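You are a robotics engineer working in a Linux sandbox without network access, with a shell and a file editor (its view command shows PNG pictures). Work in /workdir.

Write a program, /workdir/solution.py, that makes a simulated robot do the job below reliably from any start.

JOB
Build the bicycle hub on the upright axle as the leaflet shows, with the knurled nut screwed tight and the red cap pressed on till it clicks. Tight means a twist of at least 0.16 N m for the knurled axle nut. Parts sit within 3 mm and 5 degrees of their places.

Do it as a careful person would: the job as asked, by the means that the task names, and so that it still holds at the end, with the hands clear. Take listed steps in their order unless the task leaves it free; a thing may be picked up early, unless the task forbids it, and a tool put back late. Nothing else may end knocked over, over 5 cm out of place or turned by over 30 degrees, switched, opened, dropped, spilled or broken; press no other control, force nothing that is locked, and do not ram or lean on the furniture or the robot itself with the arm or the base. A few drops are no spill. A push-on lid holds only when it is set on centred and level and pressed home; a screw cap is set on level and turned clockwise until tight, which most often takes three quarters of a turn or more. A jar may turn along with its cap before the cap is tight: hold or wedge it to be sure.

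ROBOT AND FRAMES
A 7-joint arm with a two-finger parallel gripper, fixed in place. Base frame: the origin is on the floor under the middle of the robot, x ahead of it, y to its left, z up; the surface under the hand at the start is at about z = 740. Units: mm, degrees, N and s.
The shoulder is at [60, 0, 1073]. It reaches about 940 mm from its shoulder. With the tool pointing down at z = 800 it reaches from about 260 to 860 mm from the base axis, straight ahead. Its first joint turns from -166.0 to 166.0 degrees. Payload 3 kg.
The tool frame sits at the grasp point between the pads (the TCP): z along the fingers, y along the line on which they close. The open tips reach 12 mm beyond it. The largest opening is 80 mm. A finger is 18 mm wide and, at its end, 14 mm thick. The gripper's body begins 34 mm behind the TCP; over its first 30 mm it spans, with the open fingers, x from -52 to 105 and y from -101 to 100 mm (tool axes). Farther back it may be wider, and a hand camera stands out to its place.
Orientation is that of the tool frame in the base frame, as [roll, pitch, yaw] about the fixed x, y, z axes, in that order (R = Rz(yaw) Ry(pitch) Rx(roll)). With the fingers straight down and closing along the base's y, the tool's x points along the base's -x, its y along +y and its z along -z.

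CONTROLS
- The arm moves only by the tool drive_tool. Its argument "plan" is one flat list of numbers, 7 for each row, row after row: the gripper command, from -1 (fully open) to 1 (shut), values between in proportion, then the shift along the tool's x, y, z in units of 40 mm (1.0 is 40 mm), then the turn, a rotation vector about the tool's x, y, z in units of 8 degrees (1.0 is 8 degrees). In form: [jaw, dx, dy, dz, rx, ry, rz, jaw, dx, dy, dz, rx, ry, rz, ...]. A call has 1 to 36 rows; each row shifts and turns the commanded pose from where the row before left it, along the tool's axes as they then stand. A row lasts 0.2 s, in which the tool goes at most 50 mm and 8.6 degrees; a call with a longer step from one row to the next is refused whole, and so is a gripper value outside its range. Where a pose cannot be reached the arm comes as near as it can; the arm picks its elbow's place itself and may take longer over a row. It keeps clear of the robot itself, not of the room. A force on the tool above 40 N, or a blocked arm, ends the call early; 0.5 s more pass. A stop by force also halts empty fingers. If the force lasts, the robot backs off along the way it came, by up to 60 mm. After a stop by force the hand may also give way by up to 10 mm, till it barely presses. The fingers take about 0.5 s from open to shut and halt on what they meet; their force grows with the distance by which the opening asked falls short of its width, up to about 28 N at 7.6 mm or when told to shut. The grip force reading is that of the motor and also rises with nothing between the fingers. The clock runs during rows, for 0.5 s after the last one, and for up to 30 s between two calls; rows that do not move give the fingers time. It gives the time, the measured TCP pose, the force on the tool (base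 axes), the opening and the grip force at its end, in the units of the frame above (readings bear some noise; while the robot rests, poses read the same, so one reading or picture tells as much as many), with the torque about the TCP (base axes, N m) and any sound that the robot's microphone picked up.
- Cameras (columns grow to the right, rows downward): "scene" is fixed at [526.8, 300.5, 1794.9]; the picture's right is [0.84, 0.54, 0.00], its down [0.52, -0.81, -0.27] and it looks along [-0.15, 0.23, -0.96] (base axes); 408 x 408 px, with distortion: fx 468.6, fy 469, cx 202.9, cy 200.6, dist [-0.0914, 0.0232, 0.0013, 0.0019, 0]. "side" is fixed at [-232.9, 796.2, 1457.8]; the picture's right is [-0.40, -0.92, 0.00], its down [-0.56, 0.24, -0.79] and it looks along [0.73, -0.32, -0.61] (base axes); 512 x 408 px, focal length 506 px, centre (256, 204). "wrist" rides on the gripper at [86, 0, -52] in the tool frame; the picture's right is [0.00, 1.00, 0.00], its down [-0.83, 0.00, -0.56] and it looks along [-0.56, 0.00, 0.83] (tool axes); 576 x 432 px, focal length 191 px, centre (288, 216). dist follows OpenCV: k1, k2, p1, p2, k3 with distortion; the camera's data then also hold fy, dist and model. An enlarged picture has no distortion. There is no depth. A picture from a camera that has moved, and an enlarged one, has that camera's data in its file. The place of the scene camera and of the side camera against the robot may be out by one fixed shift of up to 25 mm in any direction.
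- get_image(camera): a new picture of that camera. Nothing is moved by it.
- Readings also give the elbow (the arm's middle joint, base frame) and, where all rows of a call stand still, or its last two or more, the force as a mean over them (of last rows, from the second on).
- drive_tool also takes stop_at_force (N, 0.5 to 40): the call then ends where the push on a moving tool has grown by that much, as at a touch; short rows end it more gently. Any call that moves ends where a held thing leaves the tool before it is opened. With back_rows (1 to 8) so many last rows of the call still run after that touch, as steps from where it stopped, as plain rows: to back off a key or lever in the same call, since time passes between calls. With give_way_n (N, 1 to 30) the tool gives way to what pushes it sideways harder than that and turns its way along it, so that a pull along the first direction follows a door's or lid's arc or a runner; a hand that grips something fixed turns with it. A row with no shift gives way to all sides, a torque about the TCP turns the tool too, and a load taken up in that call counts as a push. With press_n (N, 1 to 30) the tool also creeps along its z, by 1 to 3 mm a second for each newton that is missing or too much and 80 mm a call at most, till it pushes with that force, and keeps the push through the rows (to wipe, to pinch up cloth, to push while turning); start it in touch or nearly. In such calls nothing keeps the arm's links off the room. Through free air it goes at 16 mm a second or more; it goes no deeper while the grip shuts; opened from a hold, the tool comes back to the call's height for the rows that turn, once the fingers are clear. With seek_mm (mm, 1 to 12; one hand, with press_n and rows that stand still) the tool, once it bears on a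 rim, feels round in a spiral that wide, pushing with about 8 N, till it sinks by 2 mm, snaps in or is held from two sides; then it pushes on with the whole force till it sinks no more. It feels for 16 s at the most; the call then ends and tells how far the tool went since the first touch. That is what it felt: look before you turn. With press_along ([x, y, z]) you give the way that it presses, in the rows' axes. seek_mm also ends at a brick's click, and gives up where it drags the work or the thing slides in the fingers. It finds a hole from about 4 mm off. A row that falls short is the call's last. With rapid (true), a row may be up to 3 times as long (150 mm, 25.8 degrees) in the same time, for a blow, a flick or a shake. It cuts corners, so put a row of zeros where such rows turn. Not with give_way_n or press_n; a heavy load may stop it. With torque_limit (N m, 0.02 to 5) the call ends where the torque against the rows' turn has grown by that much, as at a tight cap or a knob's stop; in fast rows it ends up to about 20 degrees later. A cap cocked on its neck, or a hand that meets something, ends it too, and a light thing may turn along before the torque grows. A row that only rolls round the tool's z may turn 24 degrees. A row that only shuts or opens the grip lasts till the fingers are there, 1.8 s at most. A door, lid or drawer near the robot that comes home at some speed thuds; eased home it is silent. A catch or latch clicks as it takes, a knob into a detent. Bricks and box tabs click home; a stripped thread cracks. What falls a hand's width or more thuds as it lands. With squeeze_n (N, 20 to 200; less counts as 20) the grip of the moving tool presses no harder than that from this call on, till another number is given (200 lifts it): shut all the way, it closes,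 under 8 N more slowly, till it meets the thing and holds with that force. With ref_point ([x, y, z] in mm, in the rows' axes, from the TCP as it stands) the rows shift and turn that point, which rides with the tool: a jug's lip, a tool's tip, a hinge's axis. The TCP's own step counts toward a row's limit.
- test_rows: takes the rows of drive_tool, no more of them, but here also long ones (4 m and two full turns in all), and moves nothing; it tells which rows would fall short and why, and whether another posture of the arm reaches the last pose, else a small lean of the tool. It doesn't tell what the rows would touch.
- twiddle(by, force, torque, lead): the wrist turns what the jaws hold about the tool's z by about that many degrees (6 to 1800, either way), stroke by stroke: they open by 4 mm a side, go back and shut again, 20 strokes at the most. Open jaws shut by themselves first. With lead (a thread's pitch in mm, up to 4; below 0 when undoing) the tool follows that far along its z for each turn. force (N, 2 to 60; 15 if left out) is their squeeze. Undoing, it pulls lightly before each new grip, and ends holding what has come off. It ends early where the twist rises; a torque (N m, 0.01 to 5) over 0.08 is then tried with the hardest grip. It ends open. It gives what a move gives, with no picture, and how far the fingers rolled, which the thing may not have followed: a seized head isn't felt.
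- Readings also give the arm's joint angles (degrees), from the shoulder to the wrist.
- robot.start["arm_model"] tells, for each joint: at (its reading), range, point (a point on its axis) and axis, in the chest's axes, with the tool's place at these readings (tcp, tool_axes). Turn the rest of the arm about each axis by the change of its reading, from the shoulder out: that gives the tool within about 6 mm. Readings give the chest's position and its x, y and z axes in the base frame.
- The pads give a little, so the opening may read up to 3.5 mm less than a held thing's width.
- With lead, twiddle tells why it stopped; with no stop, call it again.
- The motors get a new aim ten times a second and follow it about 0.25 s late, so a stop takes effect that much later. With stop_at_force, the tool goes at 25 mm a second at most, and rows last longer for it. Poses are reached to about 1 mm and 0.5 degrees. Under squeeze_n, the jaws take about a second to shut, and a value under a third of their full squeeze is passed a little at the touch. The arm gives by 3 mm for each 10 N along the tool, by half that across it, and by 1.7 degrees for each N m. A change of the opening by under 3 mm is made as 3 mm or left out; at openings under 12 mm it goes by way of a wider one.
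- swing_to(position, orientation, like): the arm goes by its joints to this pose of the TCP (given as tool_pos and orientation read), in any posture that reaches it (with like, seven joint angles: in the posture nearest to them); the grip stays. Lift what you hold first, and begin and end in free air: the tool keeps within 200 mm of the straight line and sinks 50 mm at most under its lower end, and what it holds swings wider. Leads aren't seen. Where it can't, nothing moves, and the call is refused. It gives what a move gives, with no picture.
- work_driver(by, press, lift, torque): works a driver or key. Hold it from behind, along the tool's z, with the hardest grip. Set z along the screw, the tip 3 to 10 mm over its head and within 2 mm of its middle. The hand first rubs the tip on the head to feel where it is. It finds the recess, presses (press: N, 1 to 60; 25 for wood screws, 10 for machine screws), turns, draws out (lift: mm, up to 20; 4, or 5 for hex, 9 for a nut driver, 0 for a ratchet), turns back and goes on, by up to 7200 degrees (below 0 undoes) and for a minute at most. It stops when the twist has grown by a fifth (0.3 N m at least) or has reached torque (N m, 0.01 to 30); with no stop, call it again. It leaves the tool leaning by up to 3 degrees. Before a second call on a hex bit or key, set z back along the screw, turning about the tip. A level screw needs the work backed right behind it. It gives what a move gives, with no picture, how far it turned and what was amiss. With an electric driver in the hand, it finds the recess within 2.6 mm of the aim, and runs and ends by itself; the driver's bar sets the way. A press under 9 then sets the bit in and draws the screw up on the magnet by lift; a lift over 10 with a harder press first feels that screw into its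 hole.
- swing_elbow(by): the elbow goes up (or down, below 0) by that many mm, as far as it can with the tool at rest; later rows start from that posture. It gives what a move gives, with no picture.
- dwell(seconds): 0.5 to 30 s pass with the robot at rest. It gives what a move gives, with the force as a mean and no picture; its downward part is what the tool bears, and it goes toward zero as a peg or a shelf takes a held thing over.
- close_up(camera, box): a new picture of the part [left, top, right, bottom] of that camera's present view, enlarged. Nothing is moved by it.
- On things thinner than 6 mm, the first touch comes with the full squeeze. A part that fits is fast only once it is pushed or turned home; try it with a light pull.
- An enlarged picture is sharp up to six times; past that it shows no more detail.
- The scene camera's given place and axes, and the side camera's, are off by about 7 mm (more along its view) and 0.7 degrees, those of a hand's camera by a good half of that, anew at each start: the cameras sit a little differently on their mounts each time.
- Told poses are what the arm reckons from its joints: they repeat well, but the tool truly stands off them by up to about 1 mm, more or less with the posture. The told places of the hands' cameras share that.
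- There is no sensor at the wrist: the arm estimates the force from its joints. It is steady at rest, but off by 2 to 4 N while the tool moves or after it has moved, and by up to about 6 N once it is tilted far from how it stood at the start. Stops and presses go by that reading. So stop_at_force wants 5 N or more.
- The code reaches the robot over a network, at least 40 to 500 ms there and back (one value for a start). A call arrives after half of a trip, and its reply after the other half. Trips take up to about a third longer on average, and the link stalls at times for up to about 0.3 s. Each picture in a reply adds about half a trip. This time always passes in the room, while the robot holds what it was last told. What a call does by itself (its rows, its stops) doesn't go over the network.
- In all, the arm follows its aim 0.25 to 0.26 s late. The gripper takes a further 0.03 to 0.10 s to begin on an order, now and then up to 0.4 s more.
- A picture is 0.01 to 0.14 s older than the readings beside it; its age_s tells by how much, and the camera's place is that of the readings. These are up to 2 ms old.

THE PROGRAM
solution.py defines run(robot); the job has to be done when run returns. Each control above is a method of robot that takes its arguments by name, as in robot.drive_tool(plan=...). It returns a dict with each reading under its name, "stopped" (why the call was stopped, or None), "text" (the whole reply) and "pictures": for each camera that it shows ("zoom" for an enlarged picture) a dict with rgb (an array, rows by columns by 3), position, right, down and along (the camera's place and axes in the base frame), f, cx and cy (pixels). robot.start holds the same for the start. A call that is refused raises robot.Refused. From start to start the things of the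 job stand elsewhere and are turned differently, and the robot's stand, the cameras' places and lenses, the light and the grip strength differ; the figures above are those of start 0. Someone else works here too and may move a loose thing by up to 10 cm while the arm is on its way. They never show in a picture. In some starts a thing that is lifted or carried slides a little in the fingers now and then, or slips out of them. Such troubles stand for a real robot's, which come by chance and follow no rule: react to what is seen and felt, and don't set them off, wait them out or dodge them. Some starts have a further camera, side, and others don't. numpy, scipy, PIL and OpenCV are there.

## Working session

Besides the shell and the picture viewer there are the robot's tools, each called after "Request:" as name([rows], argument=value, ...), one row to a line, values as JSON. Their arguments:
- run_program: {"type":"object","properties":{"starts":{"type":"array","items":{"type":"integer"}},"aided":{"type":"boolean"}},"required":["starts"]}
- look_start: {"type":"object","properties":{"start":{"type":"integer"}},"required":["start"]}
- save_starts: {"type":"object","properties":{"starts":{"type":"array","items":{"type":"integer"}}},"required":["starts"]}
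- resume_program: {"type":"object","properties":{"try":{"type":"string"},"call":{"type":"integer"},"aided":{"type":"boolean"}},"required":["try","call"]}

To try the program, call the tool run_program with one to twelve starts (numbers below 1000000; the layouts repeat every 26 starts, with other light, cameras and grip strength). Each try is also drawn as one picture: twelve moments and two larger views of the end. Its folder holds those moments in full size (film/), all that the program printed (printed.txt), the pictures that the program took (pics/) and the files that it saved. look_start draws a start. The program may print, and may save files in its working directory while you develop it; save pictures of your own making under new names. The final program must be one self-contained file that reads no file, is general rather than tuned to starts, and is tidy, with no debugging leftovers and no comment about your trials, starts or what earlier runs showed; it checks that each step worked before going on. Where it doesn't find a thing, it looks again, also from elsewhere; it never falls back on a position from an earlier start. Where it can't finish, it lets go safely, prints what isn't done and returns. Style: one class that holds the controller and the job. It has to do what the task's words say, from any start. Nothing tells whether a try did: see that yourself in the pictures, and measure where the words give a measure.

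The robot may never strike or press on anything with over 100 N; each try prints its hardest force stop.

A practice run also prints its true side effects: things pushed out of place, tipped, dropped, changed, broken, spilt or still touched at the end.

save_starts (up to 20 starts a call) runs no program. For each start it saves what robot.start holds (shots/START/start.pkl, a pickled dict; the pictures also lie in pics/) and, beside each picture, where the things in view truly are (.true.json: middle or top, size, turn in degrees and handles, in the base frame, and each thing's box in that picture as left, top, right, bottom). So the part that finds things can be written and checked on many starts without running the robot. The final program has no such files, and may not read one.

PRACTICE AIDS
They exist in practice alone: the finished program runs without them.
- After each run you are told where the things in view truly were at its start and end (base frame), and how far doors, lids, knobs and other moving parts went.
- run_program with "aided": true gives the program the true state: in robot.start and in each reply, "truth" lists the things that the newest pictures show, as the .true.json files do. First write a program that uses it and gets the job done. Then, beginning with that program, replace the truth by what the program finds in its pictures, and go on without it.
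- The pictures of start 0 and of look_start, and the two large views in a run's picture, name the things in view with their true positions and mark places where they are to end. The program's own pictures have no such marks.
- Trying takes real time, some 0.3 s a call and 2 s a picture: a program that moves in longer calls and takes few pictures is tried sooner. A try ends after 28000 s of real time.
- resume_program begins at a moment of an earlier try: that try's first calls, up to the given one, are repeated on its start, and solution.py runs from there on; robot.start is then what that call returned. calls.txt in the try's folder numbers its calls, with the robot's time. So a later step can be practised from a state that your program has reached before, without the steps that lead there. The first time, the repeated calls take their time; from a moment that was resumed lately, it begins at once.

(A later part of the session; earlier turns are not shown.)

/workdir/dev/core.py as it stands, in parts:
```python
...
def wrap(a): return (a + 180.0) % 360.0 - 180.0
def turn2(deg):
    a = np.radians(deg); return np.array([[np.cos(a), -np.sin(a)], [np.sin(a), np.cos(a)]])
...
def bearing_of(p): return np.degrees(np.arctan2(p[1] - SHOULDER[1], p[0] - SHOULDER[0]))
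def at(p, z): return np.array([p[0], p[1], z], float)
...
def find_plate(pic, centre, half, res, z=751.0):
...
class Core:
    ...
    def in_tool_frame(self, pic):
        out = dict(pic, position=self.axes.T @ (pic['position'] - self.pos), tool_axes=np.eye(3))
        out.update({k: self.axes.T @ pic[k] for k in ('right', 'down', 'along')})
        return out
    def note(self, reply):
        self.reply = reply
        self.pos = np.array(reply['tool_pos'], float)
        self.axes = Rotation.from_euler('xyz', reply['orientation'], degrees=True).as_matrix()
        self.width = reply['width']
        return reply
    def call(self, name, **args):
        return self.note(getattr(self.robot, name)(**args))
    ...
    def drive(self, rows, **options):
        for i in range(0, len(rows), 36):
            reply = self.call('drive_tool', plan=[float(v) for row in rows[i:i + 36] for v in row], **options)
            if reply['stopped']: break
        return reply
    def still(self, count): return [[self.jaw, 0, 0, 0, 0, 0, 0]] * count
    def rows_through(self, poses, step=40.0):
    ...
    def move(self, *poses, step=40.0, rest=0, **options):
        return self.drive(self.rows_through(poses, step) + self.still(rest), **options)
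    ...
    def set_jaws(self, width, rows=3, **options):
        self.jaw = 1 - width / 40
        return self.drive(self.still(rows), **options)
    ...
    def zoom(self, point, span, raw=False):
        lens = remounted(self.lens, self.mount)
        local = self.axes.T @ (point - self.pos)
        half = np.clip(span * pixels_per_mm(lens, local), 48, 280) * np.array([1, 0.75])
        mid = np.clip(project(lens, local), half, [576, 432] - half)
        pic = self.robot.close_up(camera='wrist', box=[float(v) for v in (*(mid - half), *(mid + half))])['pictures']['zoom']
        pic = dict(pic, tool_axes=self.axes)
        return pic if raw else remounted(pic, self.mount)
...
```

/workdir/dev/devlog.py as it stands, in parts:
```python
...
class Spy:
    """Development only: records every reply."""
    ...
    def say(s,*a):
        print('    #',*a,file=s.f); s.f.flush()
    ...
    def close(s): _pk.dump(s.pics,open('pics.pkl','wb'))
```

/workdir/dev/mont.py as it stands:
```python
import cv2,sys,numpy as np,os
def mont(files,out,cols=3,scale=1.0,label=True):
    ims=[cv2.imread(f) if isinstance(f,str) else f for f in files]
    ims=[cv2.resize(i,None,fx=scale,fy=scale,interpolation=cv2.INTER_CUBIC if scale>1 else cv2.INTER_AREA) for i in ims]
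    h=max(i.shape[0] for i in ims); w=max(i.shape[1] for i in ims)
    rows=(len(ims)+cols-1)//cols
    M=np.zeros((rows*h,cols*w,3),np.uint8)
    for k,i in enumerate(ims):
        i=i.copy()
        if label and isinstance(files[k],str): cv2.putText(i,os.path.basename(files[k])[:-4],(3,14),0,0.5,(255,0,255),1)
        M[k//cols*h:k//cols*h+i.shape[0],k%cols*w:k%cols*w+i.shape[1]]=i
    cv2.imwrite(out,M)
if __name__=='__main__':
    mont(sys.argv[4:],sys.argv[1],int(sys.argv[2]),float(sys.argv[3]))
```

```bash
cd /workdir; cat runs/010_start13/trace.txt | sed 's/q \[[^]]*\]//' | awk '!/drive 2  t/' | sed 's/; the commanded.*//; s/yaw [-0-9.]* //' | cut -c1-300 
```

```text
1 drive 16  t 173.4 [569.8, 80.1, 1000.5] [-179.7, 0.1, 179.9] F [-0.9, -0.6, -1.5] Mz -0.03 w 14.2 0.1   
    # shell
2 drive 3  t 175.1 [569.8, 80.3, 1000.6] [-179.7, 0.1, -180.0] F [-1.0, -0.6, -1.5] Mz -0.03 w 60.4 0.1   
3 drive 12  t 178.2 [382.0, 223.2, 840.2] [179.9, -0.1, -180.0] F [-1.9, -0.4, 0.5] Mz 0.13 w 60.4 0.0   
4 drive 7 {'stop_at_force': 10} t 180.3 [381.8, 223.5, 814.4] [179.9, -0.2, -180.0] F [0.1, -0.1, 1.7] Mz 0.14 w 60.4 0.1   
5 drive 4  t 182.0 [381.9, 223.4, 814.4] [179.8, -0.1, -180.0] F [0.1, 0.1, 1.9] Mz 0.15 w 36.0 28.9   
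6 drive 19  t 186.5 [569.6, 80.7, 1000.1] [-179.8, 0.1, -180.0] F [-0.9, 1.0, -0.8] Mz -0.01 w 36.0 28.9   
      truth hub shell [570.0, 80.0, 962.0] tilt 0 [925.0, 998.0]
      truth hub shell [570.0, 80.0, 946.0] tilt 0 [910.0, 982.0]
8 close_up {'camera': 'wrist'}
9 drive 8 {'stop_at_force': 10} t 190.2 [570.6, 80.3, 970.2] [-179.8, 0.1, 180.0] F [-1.7, -0.7, 0.3] Mz 0.04 w 36.0 29.4   
      truth hub shell [571.0, 80.0, 932.0] tilt 0 [896.0, 968.0]
10 drive 9 {'stop_at_force': 10} t 192.7 [569.7, 80.0, 949.7] [-179.8, 0.1, 180.0] F [-1.1, -0.8, 1.6] Mz 0.0 w 36.0 28.9   
      truth hub shell [570.0, 80.0, 911.0] tilt 0 [875.0, 948.0]
11 drive 12 {'stop_at_force': 10} t 195.8 [570.0, 80.1, 919.8] [179.7, -0.1, 179.9] F [-0.4, -0.3, 0.8] Mz 0.1 w 36.0 28.8   
      truth hub shell [570.0, 80.0, 881.0] tilt 0 [845.0, 917.0]
12 drive 12 {'stop_at_force': 10} t 198.9 [570.0, 80.6, 889.8] [-179.8, 0.1, 180.0] F [-0.8, -0.9, 1.8] Mz 0.11 w 36.0 29.5   
      truth hub shell [570.0, 80.0, 851.0] tilt 0 [815.0, 888.0]
13 drive 6 {'stop_at_force': 10} t 200.8 [569.8, 79.7, 879.9] [179.9, -0.1, -179.7] F [-1.0, 0.1, 0.9] Mz 0.08 w 36.0 29.2   
      truth hub shell [570.0, 80.0, 841.0] tilt 0 [805.0, 878.0]
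14 drive 4 {'stop_at_force': 10} t 202.3 [569.6, 79.7, 875.1] [179.9, -0.1, 179.8] F [-0.9, 1.0, 1.3] Mz 0.1 w 36.0 29.3   
      truth hub shell [570.0, 80.0, 837.0] tilt 0 [801.0, 873.0]
15 drive 4 {'stop_at_force': 10} t 203.8 [570.1, 81.0, 871.4] [179.9, 0.0, 179.8] F [-0.9, 0.3, -0.2] Mz 0.17 w 36.0 29.3   
      truth hub shell [571.0, 81.0, 833.0] tilt 0 [797.0, 869.0]
16 drive 3  t 205.3 [570.1, 81.0, 871.4] [179.9, 0.0, -179.7] F [-1.5, 0.3, 0.9] Mz 0.25 w 55.9 0.1   
      truth axle spacer [570.0, 80.0, 781.0] tilt 0 [775.0, 788.0]
      truth hub shell [570.0, 80.0, 825.0] tilt 0 [789.0, 861.0]
17 dwell 0 {'seconds': 1} t 207.0 [570.1, 81.0, 871.4] [179.9, 0.0, -179.7] F [-1.2, 0.2, 0.8] Mz 0.24 w 55.9 0.0   
18 drive 3  t 208.3 [570.2, 80.5, 895.1] [179.9, 0.0, 179.9] F [-0.1, -1.3, -0.5] Mz 0.04 w 55.9 0.1   
19 drive 3  t 209.8 [570.2, 80.4, 894.9] [-179.8, 0.1, 179.8] F [-0.5, -0.2, -0.4] Mz 0.06 w 24.0 0.1   
20 drive 24 {'stop_at_force': 25} t 214.9 [570.7, 80.1, 873.7] [-179.9, 0.1, 179.8] F [-1.1, -0.2, 1.7] Mz 0.03 w 24.0 0.1  stopped in row 22: the force on the tool changed by as much as was asked
21 drive 4  t 216.4 [569.5, 79.8, 959.8] [-179.9, 0.1, -179.7] F [0.3, 0.0, 0.0] Mz 0.05 w 24.0 0.1   
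22 close_up {'camera': 'wrist'}
23 get_image {'camera': 'side'}
      truth knurled axle nut [524.0, -76.0, 746.0] tilt 0 [740.0, 752.0]
    # bearing2
24 drive 3  t 218.4 [569.5, 79.9, 959.7] [179.7, -0.2, -179.7] F [0.3, -0.1, -0.2] Mz 0.06 w 49.9 0.1   
25 drive 14  t 221.9 [728.6, -101.7, 777.6] [-179.8, 0.4, 179.9] F [-0.2, -1.2, 0.4] Mz 0.12 w 49.9 0.0   
27 drive 7 {'stop_at_force': 10} t 225.2 [728.4, -101.2, 752.4] [179.9, 0.1, -179.7] F [-0.3, 0.1, 3.1] Mz -0.02 w 49.9 0.2   
28 drive 4  t 226.8 [728.3, -101.0, 752.4] [179.9, 0.0, -179.6] F [-0.1, -0.3, 3.6] Mz -0.02 w 26.6 29.3   
29 drive 21  t 231.8 [570.2, 80.5, 998.7] [179.9, 0.2, 179.9] F [0.0, -0.6, -0.3] Mz 0.01 w 26.6 28.7   
      truth sealed bearing [570.0, 81.0, 990.0] tilt 0 [986.0, 994.0]
30 drive 3  t 233.1 [570.2, 80.6, 925.2] [180.0, -0.1, 179.9] F [0.4, 0.2, 1.0] Mz 0.0 w 26.6 29.2   
      truth sealed bearing [570.0, 80.0, 917.0] tilt 0 [913.0, 921.0]
31 close_up {'camera': 'wrist'}
32 drive 11 {'stop_at_force': 30} t 236.2 [570.8, 80.5, 909.0] [180.0, -0.1, 179.9] F [-1.5, -1.7, 2.3] Mz 0.11 w 26.6 29.8   
      truth sealed bearing [570.0, 80.0, 900.0] tilt 0 [896.0, 905.0]
33 drive 7 {'stop_at_force': 30} t 238.3 [569.3, 79.8, 899.2] [180.0, -0.1, 179.9] F [-0.1, -0.5, 1.5] Mz 0.08 w 26.6 29.3   
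      truth sealed bearing [569.0, 80.0, 891.0] tilt 0 [887.0, 895.0]
34 drive 10 {'stop_at_force': 30} t 241.1 [570.8, 80.3, 891.1] [-179.9, 0.5, 180.0] F [-0.6, -1.6, 16.8] Mz -0.02 w 26.6 28.8   
      truth sealed bearing [570.0, 80.0, 885.0] tilt 1 [880.0, 889.0]
35 drive 11 {'stop_at_force': 30} t 244.0 [570.9, 80.3, 876.3] [179.9, 0.3, -179.9] F [1.1, -0.6, 18.3] Mz 0.1 w 26.6 28.7   
      truth sealed bearing [570.0, 80.0, 872.0] tilt 2 [868.0, 877.0]
36 drive 6 {'stop_at_force': 30} t 245.9 [570.9, 80.5, 873.3] [-179.9, -0.3, -179.9] F [-3.0, -0.3, 28.0] Mz 0.14 w 26.6 29.4   
      truth sealed bearing [570.0, 80.0, 870.0] tilt 2 [865.0, 874.0]
37 drive 3  t 247.8 [570.8, 80.5, 873.3] [-179.9, -0.3, -179.9] F [0.3, 0.3, 3.4] Mz 0.13 w 44.5 0.1   
38 drive 3  t 249.1 [568.0, 80.3, 883.8] [-179.9, -0.3, -179.9] F [0.0, -0.3, -0.4] Mz 0.03 w 44.5 0.1   
39 drive 3  t 250.6 [568.0, 80.3, 883.8] [-179.9, -0.3, -179.9] F [-0.1, -0.7, -0.5] Mz 0.02 w 26.2 28.9   
40 drive 18 {'stop_at_force': 30} t 254.4 [569.5, 80.4, 873.3] [-179.9, 0.0, 179.9] F [-0.9, -0.5, 2.3] Mz 0.17 w 26.2 29.6  stopped in row 16: the force on the tool changed by as much as was asked
      truth sealed bearing [570.0, 80.0, 863.0] tilt 1 [859.0, 868.0]
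41 drive 4  t 255.6 [568.8, 79.9, 937.4] [-180.0, 0.2, 179.8] F [-0.7, -1.2, -0.1] Mz -0.01 w 15.6 0.1  stopped in row 3: the held thing left the tool
      truth sealed bearing [570.0, 80.0, 864.0] tilt 1 [860.0, 869.0]
42 close_up {'camera': 'wrist'}
    # spacer2
43 drive 3  t 257.4 [568.9, 79.9, 937.6] [-179.9, 0.1, 179.9] F [-0.5, -1.0, 0.0] Mz -0.01 w 39.6 0.1   
44 drive 11  t 260.3 [465.9, 72.5, 776.9] [-179.9, 0.0, 179.8] F [-1.4, -0.6, 1.9] Mz 0.16 w 39.6 0.0   
48 drive 7 {'stop_at_force': 10} t 265.7 [465.6, 71.7, 752.5] [-179.9, 0.1, 179.8] F [-0.4, -0.6, 1.3] Mz 0.02 w 39.6 0.1   
49 drive 4  t 267.4 [465.6, 71.7, 752.4] [-179.9, 0.1, 179.8] F [-0.6, -0.6, 1.4] Mz 0.01 w 18.3 28.5   
      truth axle spacer [466.0, 72.0, 747.0] tilt 0 [740.0, 753.0]
50 drive 16  t 271.3 [571.6, 79.4, 1000.4] [179.9, -0.3, -179.6] F [-1.5, 0.2, -0.6] Mz 0.01 w 18.3 29.4   
      truth axle spacer [572.0, 79.0, 994.0] tilt 0 [988.0, 1001.0]
51 drive 3  t 272.6 [569.6, 81.3, 925.2] [-179.8, 0.4, 179.8] F [-0.4, -1.2, 0.4] Mz 0.02 w 18.3 28.8   
      truth axle spacer [570.0, 81.0, 919.0] tilt 0 [913.0, 926.0]
      truth axle spacer [570.0, 80.0, 919.0] tilt 0 [913.0, 926.0]
53 close_up {'camera': 'wrist'}
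54 drive 11 {'stop_at_force': 12} t 276.9 [570.5, 79.7, 908.3] [-180.0, -0.3, -179.7] F [-1.7, -0.1, 0.3] Mz 0.1 w 18.3 28.9   
      truth axle spacer [570.0, 80.0, 902.0] tilt 0 [896.0, 909.0]
55 drive 12 {'stop_at_force': 12} t 280.0 [570.0, 80.8, 889.8] [-179.6, -0.1, 179.8] F [-1.8, -1.4, 1.2] Mz 0.18 w 18.3 29.1   
      truth axle spacer [570.0, 80.0, 884.0] tilt 0 [877.0, 891.0]
56 drive 7 {'stop_at_force': 12} t 282.1 [570.1, 80.0, 880.7] [179.8, 0.1, 179.8] F [-1.3, -1.3, 4.2] Mz 0.08 w 18.3 28.4   
      truth sealed bearing [570.0, 80.0, 864.0] tilt 0 [860.0, 868.0]
      truth axle spacer [570.0, 80.0, 875.0] tilt 0 [868.0, 881.0]
57 drive 5 {'stop_at_force': 12} t 283.6 [570.0, 80.2, 880.4] [179.8, 0.0, -179.7] F [-1.5, -0.3, 2.4] Mz 0.06 w 18.3 28.5  stopped in row 4: the force on the tool changed by as much as was asked
58 drive 3  t 285.1 [570.1, 80.2, 880.3] [179.8, 0.1, -179.7] F [-1.0, -0.3, 1.0] Mz 0.06 w 40.4 0.2   
59 drive 3  t 286.4 [570.0, 80.3, 899.9] [-180.0, -0.2, 179.8] F [-1.0, -0.2, -1.4] Mz 0.05 w 40.4 0.1   
60 drive 3  t 287.9 [570.0, 80.3, 899.9] [-180.0, -0.2, 179.8] F [-1.1, -0.2, -1.4] Mz 0.05 w 14.2 0.0   
61 drive 27 {'stop_at_force': 25} t 293.2 [570.8, 80.6, 887.3] [180.0, 0.3, -179.8] F [-1.4, -0.3, 1.1] Mz 0.05 w 14.2 0.1  stopped in row 23: the force on the tool changed by as much as was asked
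      truth sealed bearing [570.0, 80.0, 858.0] tilt 0 [854.0, 862.0]
      truth axle spacer [570.0, 80.0, 868.0] tilt 0 [862.0, 875.0]
62 drive 3  t 294.5 [569.8, 80.4, 960.2] [179.8, -0.1, -179.8] F [-1.5, -0.6, -1.3] Mz 0.1 w 14.2 0.1   
63 close_up {'camera': 'wrist'}
    # nut
64 drive 3  t 296.3 [569.8, 80.3, 960.0] [179.9, -0.2, -179.8] F [-1.4, -0.4, -1.1] Mz 0.09 w 50.2 0.0   
65 drive 12  t 299.4 [523.7, -76.8, 776.8] [-179.8, 0.2, 179.8] F [-1.1, -1.0, 1.0] Mz 0.13 w 50.2 0.0   
68 drive 7 {'stop_at_force': 10} t 303.7 [524.0, -75.6, 752.5] [179.9, -0.1, 179.7] F [-0.9, -0.2, 2.8] Mz 0.08 w 50.2 0.0   
69 drive 4  t 305.4 [523.9, -75.6, 752.5] [179.9, -0.1, 179.7] F [-0.4, -0.7, 1.3] Mz 0.1 w 26.6 28.7   
70 drive 18  t 309.7 [570.3, 81.3, 999.2] [179.9, 0.1, -179.8] F [-0.5, -1.7, 1.4] Mz 0.12 w 26.6 29.0   
      truth knurled axle nut [571.0, 81.0, 993.0] tilt 0 [987.0, 999.0]
71 drive 3  t 311.0 [569.6, 80.1, 926.1] [180.0, -0.2, -179.8] F [-0.8, -0.1, 1.2] Mz -0.06 w 26.6 28.9   
      truth knurled axle nut [570.0, 80.0, 920.0] tilt 0 [914.0, 926.0]
      truth knurled axle nut [571.0, 80.0, 918.0] tilt 0 [912.0, 924.0]
      truth knurled axle nut [571.0, 80.0, 919.0] tilt 0 [913.0, 925.0]
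      truth knurled axle nut [570.0, 81.0, 918.0] tilt 0 [912.0, 924.0]
76 close_up {'camera': 'wrist'}
77 drive 36 {'stop_at_force': 6} t 321.9 [569.3, 80.0, 898.8] [179.8, -0.2, 179.9] F [-1.7, -0.4, 1.4] Mz 0.08 w 26.6 29.2  stopped in row 28: the force on the tool changed by as much as was asked
      truth knurled axle nut [570.0, 80.0, 892.0] tilt 0 [886.0, 898.0]
78 close_up {'camera': 'wrist'}
79 twidd 0 {'by': 1800, 'force': 20, 'torque': 0.25, 'lead': 1.0} t 382.9 [570.0, 80.4, 895.0] [179.6, 0.4, 89.5] F [-0.8, 0.1, 0.4] Mz 0.09 w 41.9 0.1   ['fingers rolled: 990.0', 'strokes: 7']
      truth knurled axle nut [570.0, 80.0, 887.0] tilt 0 [881.0, 893.0]
    # : [179.6, 0.4, 89.5] | contact_force: [-0.8, 0.1, 0.4] | mean force: [-0.83, 0.2, 0.37] | moment: [-0.25, -0.16, 0.09] | width: 41.9 | grasp_force: 0.1 | joint angles: [8.6, 10.5, 0.5, 134.4, -0.9, 34.7, 100.3] | elbow: [197.0, 21.0, 1369.1] | chest position: [0.2, 0.0, 1073.2] | chest axes: [
80 close_up {'camera': 'wrist'}
81 twidd 0 {'by': 1800, 'force': 20, 'torque': 0.25, 'lead': 1.0} t 442.5 [570.0, 80.1, 891.1] [-179.8, 0.8, 89.2] F [-0.6, -0.1, -1.0] Mz 0.08 w 41.9 0.0   ['fingers rolled: 900.0', 'strokes: 6']
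      truth knurled axle nut [570.0, 80.0, 883.0] tilt 0 [877.0, 889.0]
    # 79.8, 0.8, 89.2] | contact_force: [-0.6, -0.1, -1.0] | mean force: [-0.77, -0.02, -0.95] | moment: [0.08, -0.31, 0.08] | width: 41.9 | grasp_force: 0.0 | joint angles: [14.4, 11.3, -5.2, 134.0, 0.5, 35.1, 99.6] | elbow: [200.1, 28.0, 1366.9] | chest position: [0.2, 0.0, 1073.2] | chest axes: [
82 close_up {'camera': 'wrist'}
83 twidd 0 {'by': 1800, 'force': 20, 'torque': 0.25, 'lead': 1.0} t 476.8 [569.8, 79.7, 890.0] [180.0, -0.4, -115.9] F [-1.9, -0.5, -0.7] Mz 0.01 w 41.9 0.1  the twist at the wrist rose to the torque asked for ['fingers rolled: 260.0', 'strokes: 4']
      truth knurled axle nut [570.0, 80.0, 882.0] tilt 0 [876.0, 888.0]
    # : [-1.92, -0.36, -0.51] | moment: [0.03, -0.18, 0.01] | width: 41.9 | grasp_force: 0.1 | joint angles: [-2.6, 11.6, 11.3, 134.1, -4.6, 34.9, -51.8] | elbow: [203.0, 10.0, 1366.0] | chest position: [0.2, 0.0, 1073.2] | chest axes: [[1.0, 0.0, 0.0], [0.0, 1.0, 0.0], [0.0, 0.0, 1.0]] | stops so f
84 close_up {'camera': 'wrist'}
```

```bash
cd /workdir; cat > dev/exp.py <<'EOF'
def run(robot):
    spy=Spy(robot); b=Core.__new__(Core); b.robot=spy; b.jaw=1-42/40; b.mount=np.array([.28,.75,1.79,.15,.44,.04]); spy.owner=b
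    b.note(robot.dwell(seconds=0.5)); p=robot.get_image(camera='wrist')['pictures']['wrist']; b.lens=b.in_tool_frame(p)
    try: job(b,spy)
    finally: spy.close()
def job(b,spy):
    A=np.array([570,80.2,905.5]); h=0
    spy.say(list(b.reply.keys()))
    r=b.robot._r.test_rows(plan=[float(v) for row in b.rows_through([(at(A,960),0,0)]) for v in row]); spy.say({k:v for k,v in r.items()})
    r=b.robot._r.test_rows(plan=[float(v) for row in b.rows_through([(at(A,960),0,0),(np.array([950,0,760.]),0,0)]) for v in row]); spy.say({k:v for k,v in r.items()})
    r=b.robot._r.test_rows(plan=[float(v) for row in b.rows_through([(at(A,960),0,0),(np.array([450,0,800.]),0,65)]) for v in row]); spy.say({k:v for k,v in r.items()})
    b.set_jaws(0,4); b.call('dwell',seconds=1)
    for k in range(6):
        r=b.drive([[1,0,0,0,0,0,0.2]]*2+b.still(2)); spy.say(r['moment'])
    b.set_jaws(45); spy.say(b.reply['moment'])
    def pick(P,z,w):
        b.set_jaws(w)
        b.move((at(P,940),0,0),(at(P,z+25),0,0),rest=1); b.zoom(at(P,747),40)
        b.move((at(P,z),0,0),step=5,stop_at_force=10,rest=1)
        b.set_jaws(0,4)
        b.move((at(P,940),0,0),(at(A,940),0,0),rest=1)
    b.move((at(A,940),b.heading,0))
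    pick([612,-159],754,40)
    b.move((at(A,925),0,0),rest=1); b.zoom(b.pos,40)
    b.move((at(A,900),0,0),step=1,stop_at_force=6,rest=2); b.zoom(b.pos,40)
    b.set_jaws(35); b.move((at(A,935),0,0),rest=1); b.zoom(at(A,905),40); b.set_jaws(0)
    b.move((at(A,915),0,0),step=0.7,stop_at_force=6)
    r=b.move((at(A,905),0,0),step=0.5,stop_at_force=30); spy.say(r['text'].replace('\n',' | ')[-300:], {k:v for k,v in r.items() if k!='text'})
    b.move((at(A,950),0,0),rest=1); b.zoom(at(A,905),40)
EOF
cat dev/core.py dev/devlog.py dev/exp.py > solution.py; tail -1 runs/010_start13/calls.txt
```

```text
185 477.0 s close_up
```

Request:
resume_program(try="010_start13", call=185, aided=true)

```text
start 13: the program ran to its end; ended at 379 s after 33 calls; force stops 2, the hardest at 108 N; side effects: none; picture: runs/011_start13/film.png
truly, at the start (base frame, mm): axle spacer middle [571.0, 181.0, 746.0], turned 48.0 degrees; sealed bearing middle [714.0, 286.0, 744.0], turned 123.0 degrees; hub shell middle [382.0, 223.0, 776.0], turned -14.0 degrees; sealed bearing middle [728.0, -101.0, 744.0], turned -121.0 degrees; axle spacer middle [466.0, 72.0, 746.0], turned 106.0 degrees; knurled axle nut middle [524.0, -76.0, 746.0], turned -148.0 degrees; axle end cap middle [612.0, -159.0, 747.0], turned -153.0 degrees
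truly, at the end (base frame, mm): axle spacer middle [570.0, 80.0, 781.0], turned 143.0 degrees; sealed bearing middle [570.0, 80.0, 792.0], turned 125.0 degrees; hub shell middle [570.0, 80.0, 825.0], turned -14.0 degrees; sealed bearing middle [734.0, -71.0, 744.0], turned -121.0 degrees; axle spacer middle [466.0, 72.0, 746.0], turned 106.0 degrees; knurled axle nut middle [524.0, -76.0, 746.0], turned -148.0 degrees; axle end cap middle [563.0, -19.0, 747.0], turned -52.0 degrees; leaflet middle [887.0, 74.0, 873.0], turned -86.0 degrees
```

```bash
cd /workdir; cat runs/011_start13/trace.txt | sed 's/q \[[^]]*\]//' | sed 's/; the commanded.*the measured one//' | cut -c1-1200; ls runs/011_start13/pics
```

```text
    # ['stopped', 'text', 'time', 'tool_pos', 'orientation', 'contact_force', 'mean force', 'moment', 'width', 'grasp_force', 'joint angles', 'elbow', 'chest position', 'chest axes', 'stops so far', 'truth', 'pictures']
    # {'stopped': None, 'text': 'every row is in reach', 'every row is in reach': '', 'truth': [{'name': 'axle spacer', 'centre': [570.0, 80.0, 781.0], 'size': [18.0, 18.0, 13.0], 'yaw': 143.0, 'tilt': 0, 'foot_top_z': [775.0, 788.0]}, {'name': 'sealed bearing', 'centre': [570.0, 80.0, 792.0], 'size': [27.0, 27.0, 8.0], 'yaw': 125.0, 'tilt': 0, 'foot_top_z': [788.0, 796.0]}, {'name': 'hub shell', 'centre': [570.0, 80.0, 825.0], 'size': [52.0, 52.0, 72.0], 'yaw': -14.0, 'tilt': 0, 'foot_top_z': [789.0, 861.0]}, {'name': 'sealed bearing', 'centre': [734.0, -71.0, 744.0], 'size': [27.0, 27.0, 8.0], 'yaw': -121.0, 'tilt': 0, 'foot_top_z': [740.0, 748.0]}, {'name': 'axle spacer', 'centre': [466.0, 72.0, 746.0], 'size': [18.0, 18.0, 13.0], 'yaw': 106.0, 'tilt': 0, 'foot_top_z': [740.0, 753.0]}, {'name': 'axle end cap', 'centre': [612.0, -159.0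, 747.0], 'size': [19.0, 19.0, 15.0], 'yaw': -153.0, 'tilt': 0, 'foot_top_z': [740.0, 755.0]}, {'name': 'leaflet', 'centre': [887.0, 74.0, 873.0], 'size': [420.0, 193.0, 265.0], 'yaw': -86.0, 'tilt': 0, 'foot_top_z': [740.0, 1005.0]}, {'name': 'hub grease can', 'centre': [920.0, -420.0, 765.0], 'size': [70.0, 68.0, 50.0], 'yaw': -100.0, 'tilt': 0, '
    # {'stopped': None, 'text': 'would fall short: row 16, 17, 18 (row 16: the arm is stretched; short by 19.0 mm and 0.0 degrees; no clear posture reaches the last pose from here)', 'would fall short': 'row 16, 17, 18 (row 16: the arm is stretched; short by 19.0 mm and 0.0 degrees; no clear posture reaches the last pose from here)', 'truth': [{'name': 'axle spacer', 'centre': [570.0, 80.0, 781.0], 'size': [18.0, 18.0, 13.0], 'yaw': 143.0, 'tilt': 0, 'foot_top_z': [775.0, 788.0]}, {'name': 'sealed bearing', 'centre': [570.0, 80.0, 792.0], 'size': [27.0, 27.0, 8.0], 'yaw': 125.0, 'tilt': 0, 'foot_top_z': [788.0, 796.0]}, {'name': 'hub shell', 'centre': [570.0, 80.0, 825.0], 'size': [52.0, 52.0, 72.0], 'yaw': -14.0, 'tilt': 0, 'foot_top_z': [789.0, 861.0]}, {'name': 'sealed bearing', 'centre': [734.0, -71.0, 744.0], 'size': [27.0, 27.0, 8.0], 'yaw': -121.0, 'tilt': 0, 'foot_top_z': [740.0, 748.0]}, {'name': 'axle spacer', 'centre': [466.0, 72.0, 746.0], 'size': [18.0, 18.0, 13.0], 'yaw': 106.0, 'tilt': 0, 'foot_top_z': [740.0, 753.0]}, {'name': 'axle end cap', 'centre': [612.0, -159.0, 747.0], 'size': [19.0, 19.0, 15.0], 'yaw': -153.0, 'tilt': 0, 'foot_top_z': [740.0, 755.0]}, {'name
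    # {'stopped': None, 'text': 'would fall short: row 15, 16 (row 15: joint 5 at its end (1 is at the shoulder); short by 23.0 mm and 7.0 degrees; another posture of the arm reaches the last pose)', 'would fall short': 'row 15, 16 (row 15: joint 5 at its end (1 is at the shoulder); short by 23.0 mm and 7.0 degrees; another posture of the arm reaches the last pose)', 'truth': [{'name': 'axle spacer', 'centre': [570.0, 80.0, 781.0], 'size': [18.0, 18.0, 13.0], 'yaw': 143.0, 'tilt': 0, 'foot_top_z': [775.0, 788.0]}, {'name': 'sealed bearing', 'centre': [570.0, 80.0, 792.0], 'size': [27.0, 27.0, 8.0], 'yaw': 125.0, 'tilt': 0, 'foot_top_z': [788.0, 796.0]}, {'name': 'hub shell', 'centre': [570.0, 80.0, 825.0], 'size': [52.0, 52.0, 72.0], 'yaw': -14.0, 'tilt': 0, 'foot_top_z': [789.0, 861.0]}, {'name': 'sealed bearing', 'centre': [734.0, -71.0, 744.0], 'size': [27.0, 27.0, 8.0], 'yaw': -121.0, 'tilt': 0, 'foot_top_z': [740.0, 748.0]}, {'name': 'axle spacer', 'centre': [466.0, 72.0, 746.0], 'size': [18.0, 18.0, 13.0], 'yaw': 106.0, 'tilt': 0, 'foot_top_z': [740.0, 753.0]}, {'name': 'axle end cap', 'centre': [612.0, -159.0, 747.0], 'size': [19.0, 19.0, 15.0], 'yaw': -153.0, 'tilt': 0, 'fo
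1 drive 4  t 330.4 [729.5, -104.5, 891.5] [179.6, 1.0, 180.0] F [-1.3, -0.5, 1.3] Mz -0.01 w 0.0 22.4   
2 dwell 0 {'seconds': 1} t 332.1 [729.5, -104.5, 891.5] [179.6, 1.0, 180.0] F [-1.3, -0.5, 1.0] Mz 0.01 w 0.0 22.4   
3 drive 4  t 333.6 [729.4, -104.7, 891.2] [179.3, 0.7, 176.3] F [-0.4, 0.4, 1.7] Mz 0.11 w 0.0 22.7   
    # [0.03, -0.08, 0.11]
4 drive 4  t 335.1 [729.4, -104.5, 891.3] [179.3, 0.7, 173.6] F [-0.2, -0.6, 0.7] Mz 0.13 w 0.0 22.7   
    # [0.1, -0.14, 0.13]
5 drive 4  t 336.6 [729.5, -104.5, 891.3] [179.3, 0.7, 170.1] F [-0.6, -0.6, 0.3] Mz 0.1 w 0.0 23.1   
    # [0.03, -0.13, 0.1]
6 drive 4  t 338.1 [729.5, -104.8, 891.2] [179.3, 0.7, 167.2] F [-0.9, -0.6, 1.6] Mz 0.14 w 0.0 23.2   
    # [0.03, -0.02, 0.14]
7 drive 4  t 339.6 [729.6, -104.4, 891.2] [179.2, 0.7, 164.1] F [-1.0, -0.2, 0.9] Mz 0.11 w 0.0 22.7   
    # [0.06, -0.06, 0.11]
8 drive 4  t 341.2 [729.6, -104.3, 891.1] [179.2, 0.7, 160.4] F [-1.2, 0.7, -0.5] Mz 0.04 w 0.0 23.1   
    # [0.01, -0.01, 0.04]
9 drive 3  t 342.7 [729.6, -104.3, 891.1] [179.2, 0.7, 160.4] F [-1.2, 0.5, -0.4] Mz 0.04 w 45.4 0.1   
    # [0.03, 0.01, 0.04]
10 drive 7  t 345.0 [569.1, 79.9, 940.7] [179.7, 0.1, 160.6] F [0.2, -0.9, -0.3] Mz 0.1 w 45.4 0.1   
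11 drive 3  t 346.3 [569.3, 79.6, 940.6] [179.8, 0.1, 160.6] F [0.1, -0.9, 0.1] Mz 0.11 w 40.4 0.2   
12 drive 13  t 349.6 [611.2, -159.1, 778.6] [-179.9, -0.1, 179.9] F [-1.9, -0.7, 0.4] Mz -0.02 w 40.4 0.2   
13 close_up {'camera': 'wrist'}
14 drive 6 {'stop_at_force': 10} t 351.8 [612.6, -159.0, 753.9] [-179.9, -0.1, 179.9] F [-1.8, -0.5, 1.4] Mz 0.01 w 40.4 0.1   
15 drive 4  t 353.5 [612.6, -159.0, 754.0] [-179.9, -0.1, 179.9] F [-1.8, -0.6, 1.4] Mz 0.01 w 18.1 29.2   
      truth axle end cap [612.0, -159.0, 748.0] yaw -153.0 tilt 0 [740.0, 755.0]
16 drive 13  t 356.1 [582.1, 6.2, 941.3] [180.0, 0.3, 180.0] F [-0.6, -2.8, 0.2] Mz 0.1 w 0.0 20.2  stopped in row 10: the held thing left the tool; the commanded pose is now the measured on ['heard: thud']
      truth axle end cap [570.0, -24.0, 752.0] yaw -56.0 tilt 144 [739.0, 765.0]
17 drive 3  t 357.4 [569.6, 80.1, 924.9] [180.0, 0.2, 180.0] F [-1.1, -1.7, 0.9] Mz 0.09 w 0.0 20.4   
      truth axle end cap [563.0, -19.0, 747.0] yaw -52.0 tilt 180 [740.0, 755.0]
18 close_up {'camera': 'wrist'}
19 drive 27 {'stop_at_force': 6} t 361.2 [569.9, 80.8, 914.4] [-179.8, -0.2, 180.0] F [-0.1, -0.5, 1.4] Mz 0.1 w 0.0 20.2  stopped in row 14: the force on the tool changed by as much as was asked; the commanded po 
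20 close_up {'camera': 'wrist'}
21 drive 3  t 363.0 [569.9, 80.8, 914.4] [-179.8, -0.2, 180.0] F [0.0, -0.3, 1.2] Mz 0.09 w 34.9 0.1   
22 drive 2  t 364.1 [569.6, 79.8, 935.3] [180.0, 0.2, -180.0] F [-0.6, -0.7, -0.5] Mz 0.06 w 34.9 0.0   
23 close_up {'camera': 'wrist'}
24 drive 3  t 365.9 [569.6, 79.9, 935.2] [180.0, 0.2, -180.0] F [-0.5, -0.6, -0.7] Mz 0.05 w 0.0 22.7   
25 drive 29 {'stop_at_force': 6} t 372.4 [569.8, 80.0, 914.5] [179.5, -0.1, 180.0] F [-0.3, -1.0, 1.9] Mz -0.01 w 0.0 23.0   
26 drive 20 {'stop_at_force': 30} t 377.1 [569.9, 80.1, 914.4] [-179.8, 0.0, 180.0] F [-9.9, -2.0, 23.8] Mz 0.03 w 0.0 23.0   
    # ngles: [-12.3, 9.1, 21.0, 133.6, -5.6, 38.1, 13.0] | elbow: [189.0, 1.9, 1373.0] | joints allow a turn about the tool's z of: [110.0, -260.0] | chest position: [-0.7, -0.2, 1073.0] | chest axes: [[1.0, 0.0, 0.0007], [0.0, 1.0, 0.0001], [-0.0007, -0.0001, 1.0]] | stops so far: 3, the hardest at 108 N {'stopped': None, 'time': 377.1, 'tool_pos': [569.9, 80.1, 914.4], 'orientation': [-179.8, 0.0, 180.0], 'contact_force': [-9.9, -2.0, 23.8], 'moment': [0.08, 0.04, 0.03], 'width': 0.0, 'grasp_force': 23.0, 'joint angles': [-12.3, 9.1, 21.0, 133.6, -5.6, 38.1, 13.0], 'elbow': [189.0, 1.9, 1373.0], "joints allow a turn about the tool's z of": [110.0, -260.0], 'chest position': [-0.7, -0.2, 1073.0], 'chest axes': [[1.0, 0.0, 0.0007], [0.0, 1.0, 0.0001], [-0.0007, -0.0001, 1.0]], 'stops so far': '3, the hardest at 108 N', 'truth': [{'name': 'axle spacer', 'centre': [570.0, 80.0, 781.0], 'size': [18.0, 18.0, 13.0], 'yaw': 143.0, 'tilt': 0, 'foot_top_z': [775.0, 788.0]}, {'name': 'sealed bearing', 'centre': [570.0, 80.0, 792.0], 'size': [27.0, 27.0, 8.0], 'yaw': 125.0, 'tilt': 0, 'foot_top_z': [788.0, 796.0]}, {'name': 'hub shell', 'centre': [570.0, 80.0, 825.0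], 'size': [52.0, 52.0, 72
27 drive 2  t 378.2 [569.7, 79.8, 940.2] [-179.8, -0.2, 180.0] F [-0.1, -2.2, -0.7] Mz 0.06 w 0.0 22.2   
28 close_up {'camera': 'wrist'}
226_zoom.json
226_zoom.png
229_wrist.json
229_wrist.png
246_zoom.json
246_zoom.png
251_zoom.json
251_zoom.png
253_zoom.json
253_zoom.png
256_zoom.json
256_zoom.png
262_zoom.json
262_zoom.png
```

```bash
cd /workdir; python - <<'EOF'
import json,pickle,sys,numpy as np,glob
sys.path.insert(0,'dev')
from core import *
np.set_printoptions(precision=0,suppress=True,linewidth=200)
allp=[]
for s in range(26):
    st=pickle.load(open(f'shots/{s}/start.pkl','rb'))
    mid,yaw,_=find_plate(st['pictures']['scene'],(550,0),(550,900),1.5)
    th={}
    for f in glob.glob(f'shots/{s}/pics/*.true.json'):
        for t in json.load(open(f))['things']: th[(t['name'],tuple(t['centre']))]=t
    rel=[turn2(-yaw)@(np.array(t['centre'][:2])-mid) for t in th.values() if t['size'][0]<60 and t['size'][2]<80]
    lf=[(turn2(-yaw)@(np.array(t['centre'][:2])-mid),wrap(t['yaw']+90-yaw)) for t in th.values() if t['name']=='leaflet']
    allp+=rel
    print(s,mid,round(yaw),'az',round(bearing_of(mid)),'d',round(np.hypot(mid[0]-60,mid[1])),len(rel),lf[0] if lf else '',np.array(st['tool_pos']))
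allp=np.array(allp); print(allp.min(0),allp.max(0),np.sort(np.linalg.norm(allp,axis=1))[[0,1,2,-3,-2,-1]])
EOF
python dev/mont.py dev/a.png 3 0.7 runs/011_start13/pics/2[4-6]*_zoom.png runs/010_start13/pics/*zoom.png
```

```text
0 [484. 481.] 45 az 49 d 641 7  [ 352.  336. 1145.]
1 [582.  64.] 0 az 7 d 526 7  [ 386.   77. 1187.]
2 [497. 524.] 45 az 50 d 682 7  [  13.  382. 1120.]
3 [553. 480.] 46 az 44 d 688 7  [ 170.  442. 1104.]
4 [673. 274.] 45 az 24 d 671 7  [ 374.  100. 1167.]
5 [606. -61.] 1 az -6 d 550 7  [ 370.  289. 1151.]
6 [ 461. -431.] -45 az -47 d 589 7  [ 397. -220. 1133.]
7 [796.  72.] 0 az 6 d 740 7  [ 434. -108. 1169.]
8 [578. 440.] 0 az 40 d 680 7  [ 541.  -45. 1122.]
9 [623. 121.] 0 az 12 d 575 7  [ 362.  120. 1137.]
10 [572. 220.] 0 az 23 d 558 7  [ 328.  357. 1109.]
11 [440. 495.] 44 az 52 d 625 7  [ 385.  268. 1168.]
12 [461. 480.] 46 az 50 d 625 7  [  16.  425. 1132.]
13 [560.  99.] 0 az 11 d 510 7  [ 340. -174. 1157.]
14 [515. 500.] 45 az 48 d 677 7  [ 393.   82. 1146.]
15 [ 417. -458.] -46 az -52 d 580 7  [ 335. -350. 1109.]
16 [707. -30.] -1 az -3 d 647 7  [ 273. -261. 1142.]
17 [527. 410.] 45 az 41 d 622 7  [ 309.  375. 1135.]
18 [577.  10.] 0 az 1 d 518 7  [ 472.  175. 1130.]
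19 [602.  26.] 0 az 3 d 543 7  [ 422. -326. 1097.]
20 [396. 581.] 46 az 60 d 671 7  [ 398.  100. 1085.]
21 [550. 226.] 0 az 25 d 540 7  [ 399.   95. 1105.]
22 [640.  48.] 0 az 5 d 582 7  [ 406.  302. 1160.]
23 [570. 470.] 44 az 43 d 693 7  [ 382.  398. 1085.]
24 [412. 535.] 45 az 57 d 640 7  [ 344.  386. 1100.]
25 [624.  21.] 1 az 2 d 564 7  [ 495.   20. 1134.]
[-199. -330.] [222. 314.] [ 48.  56.  81. 330. 352. 353.]
```

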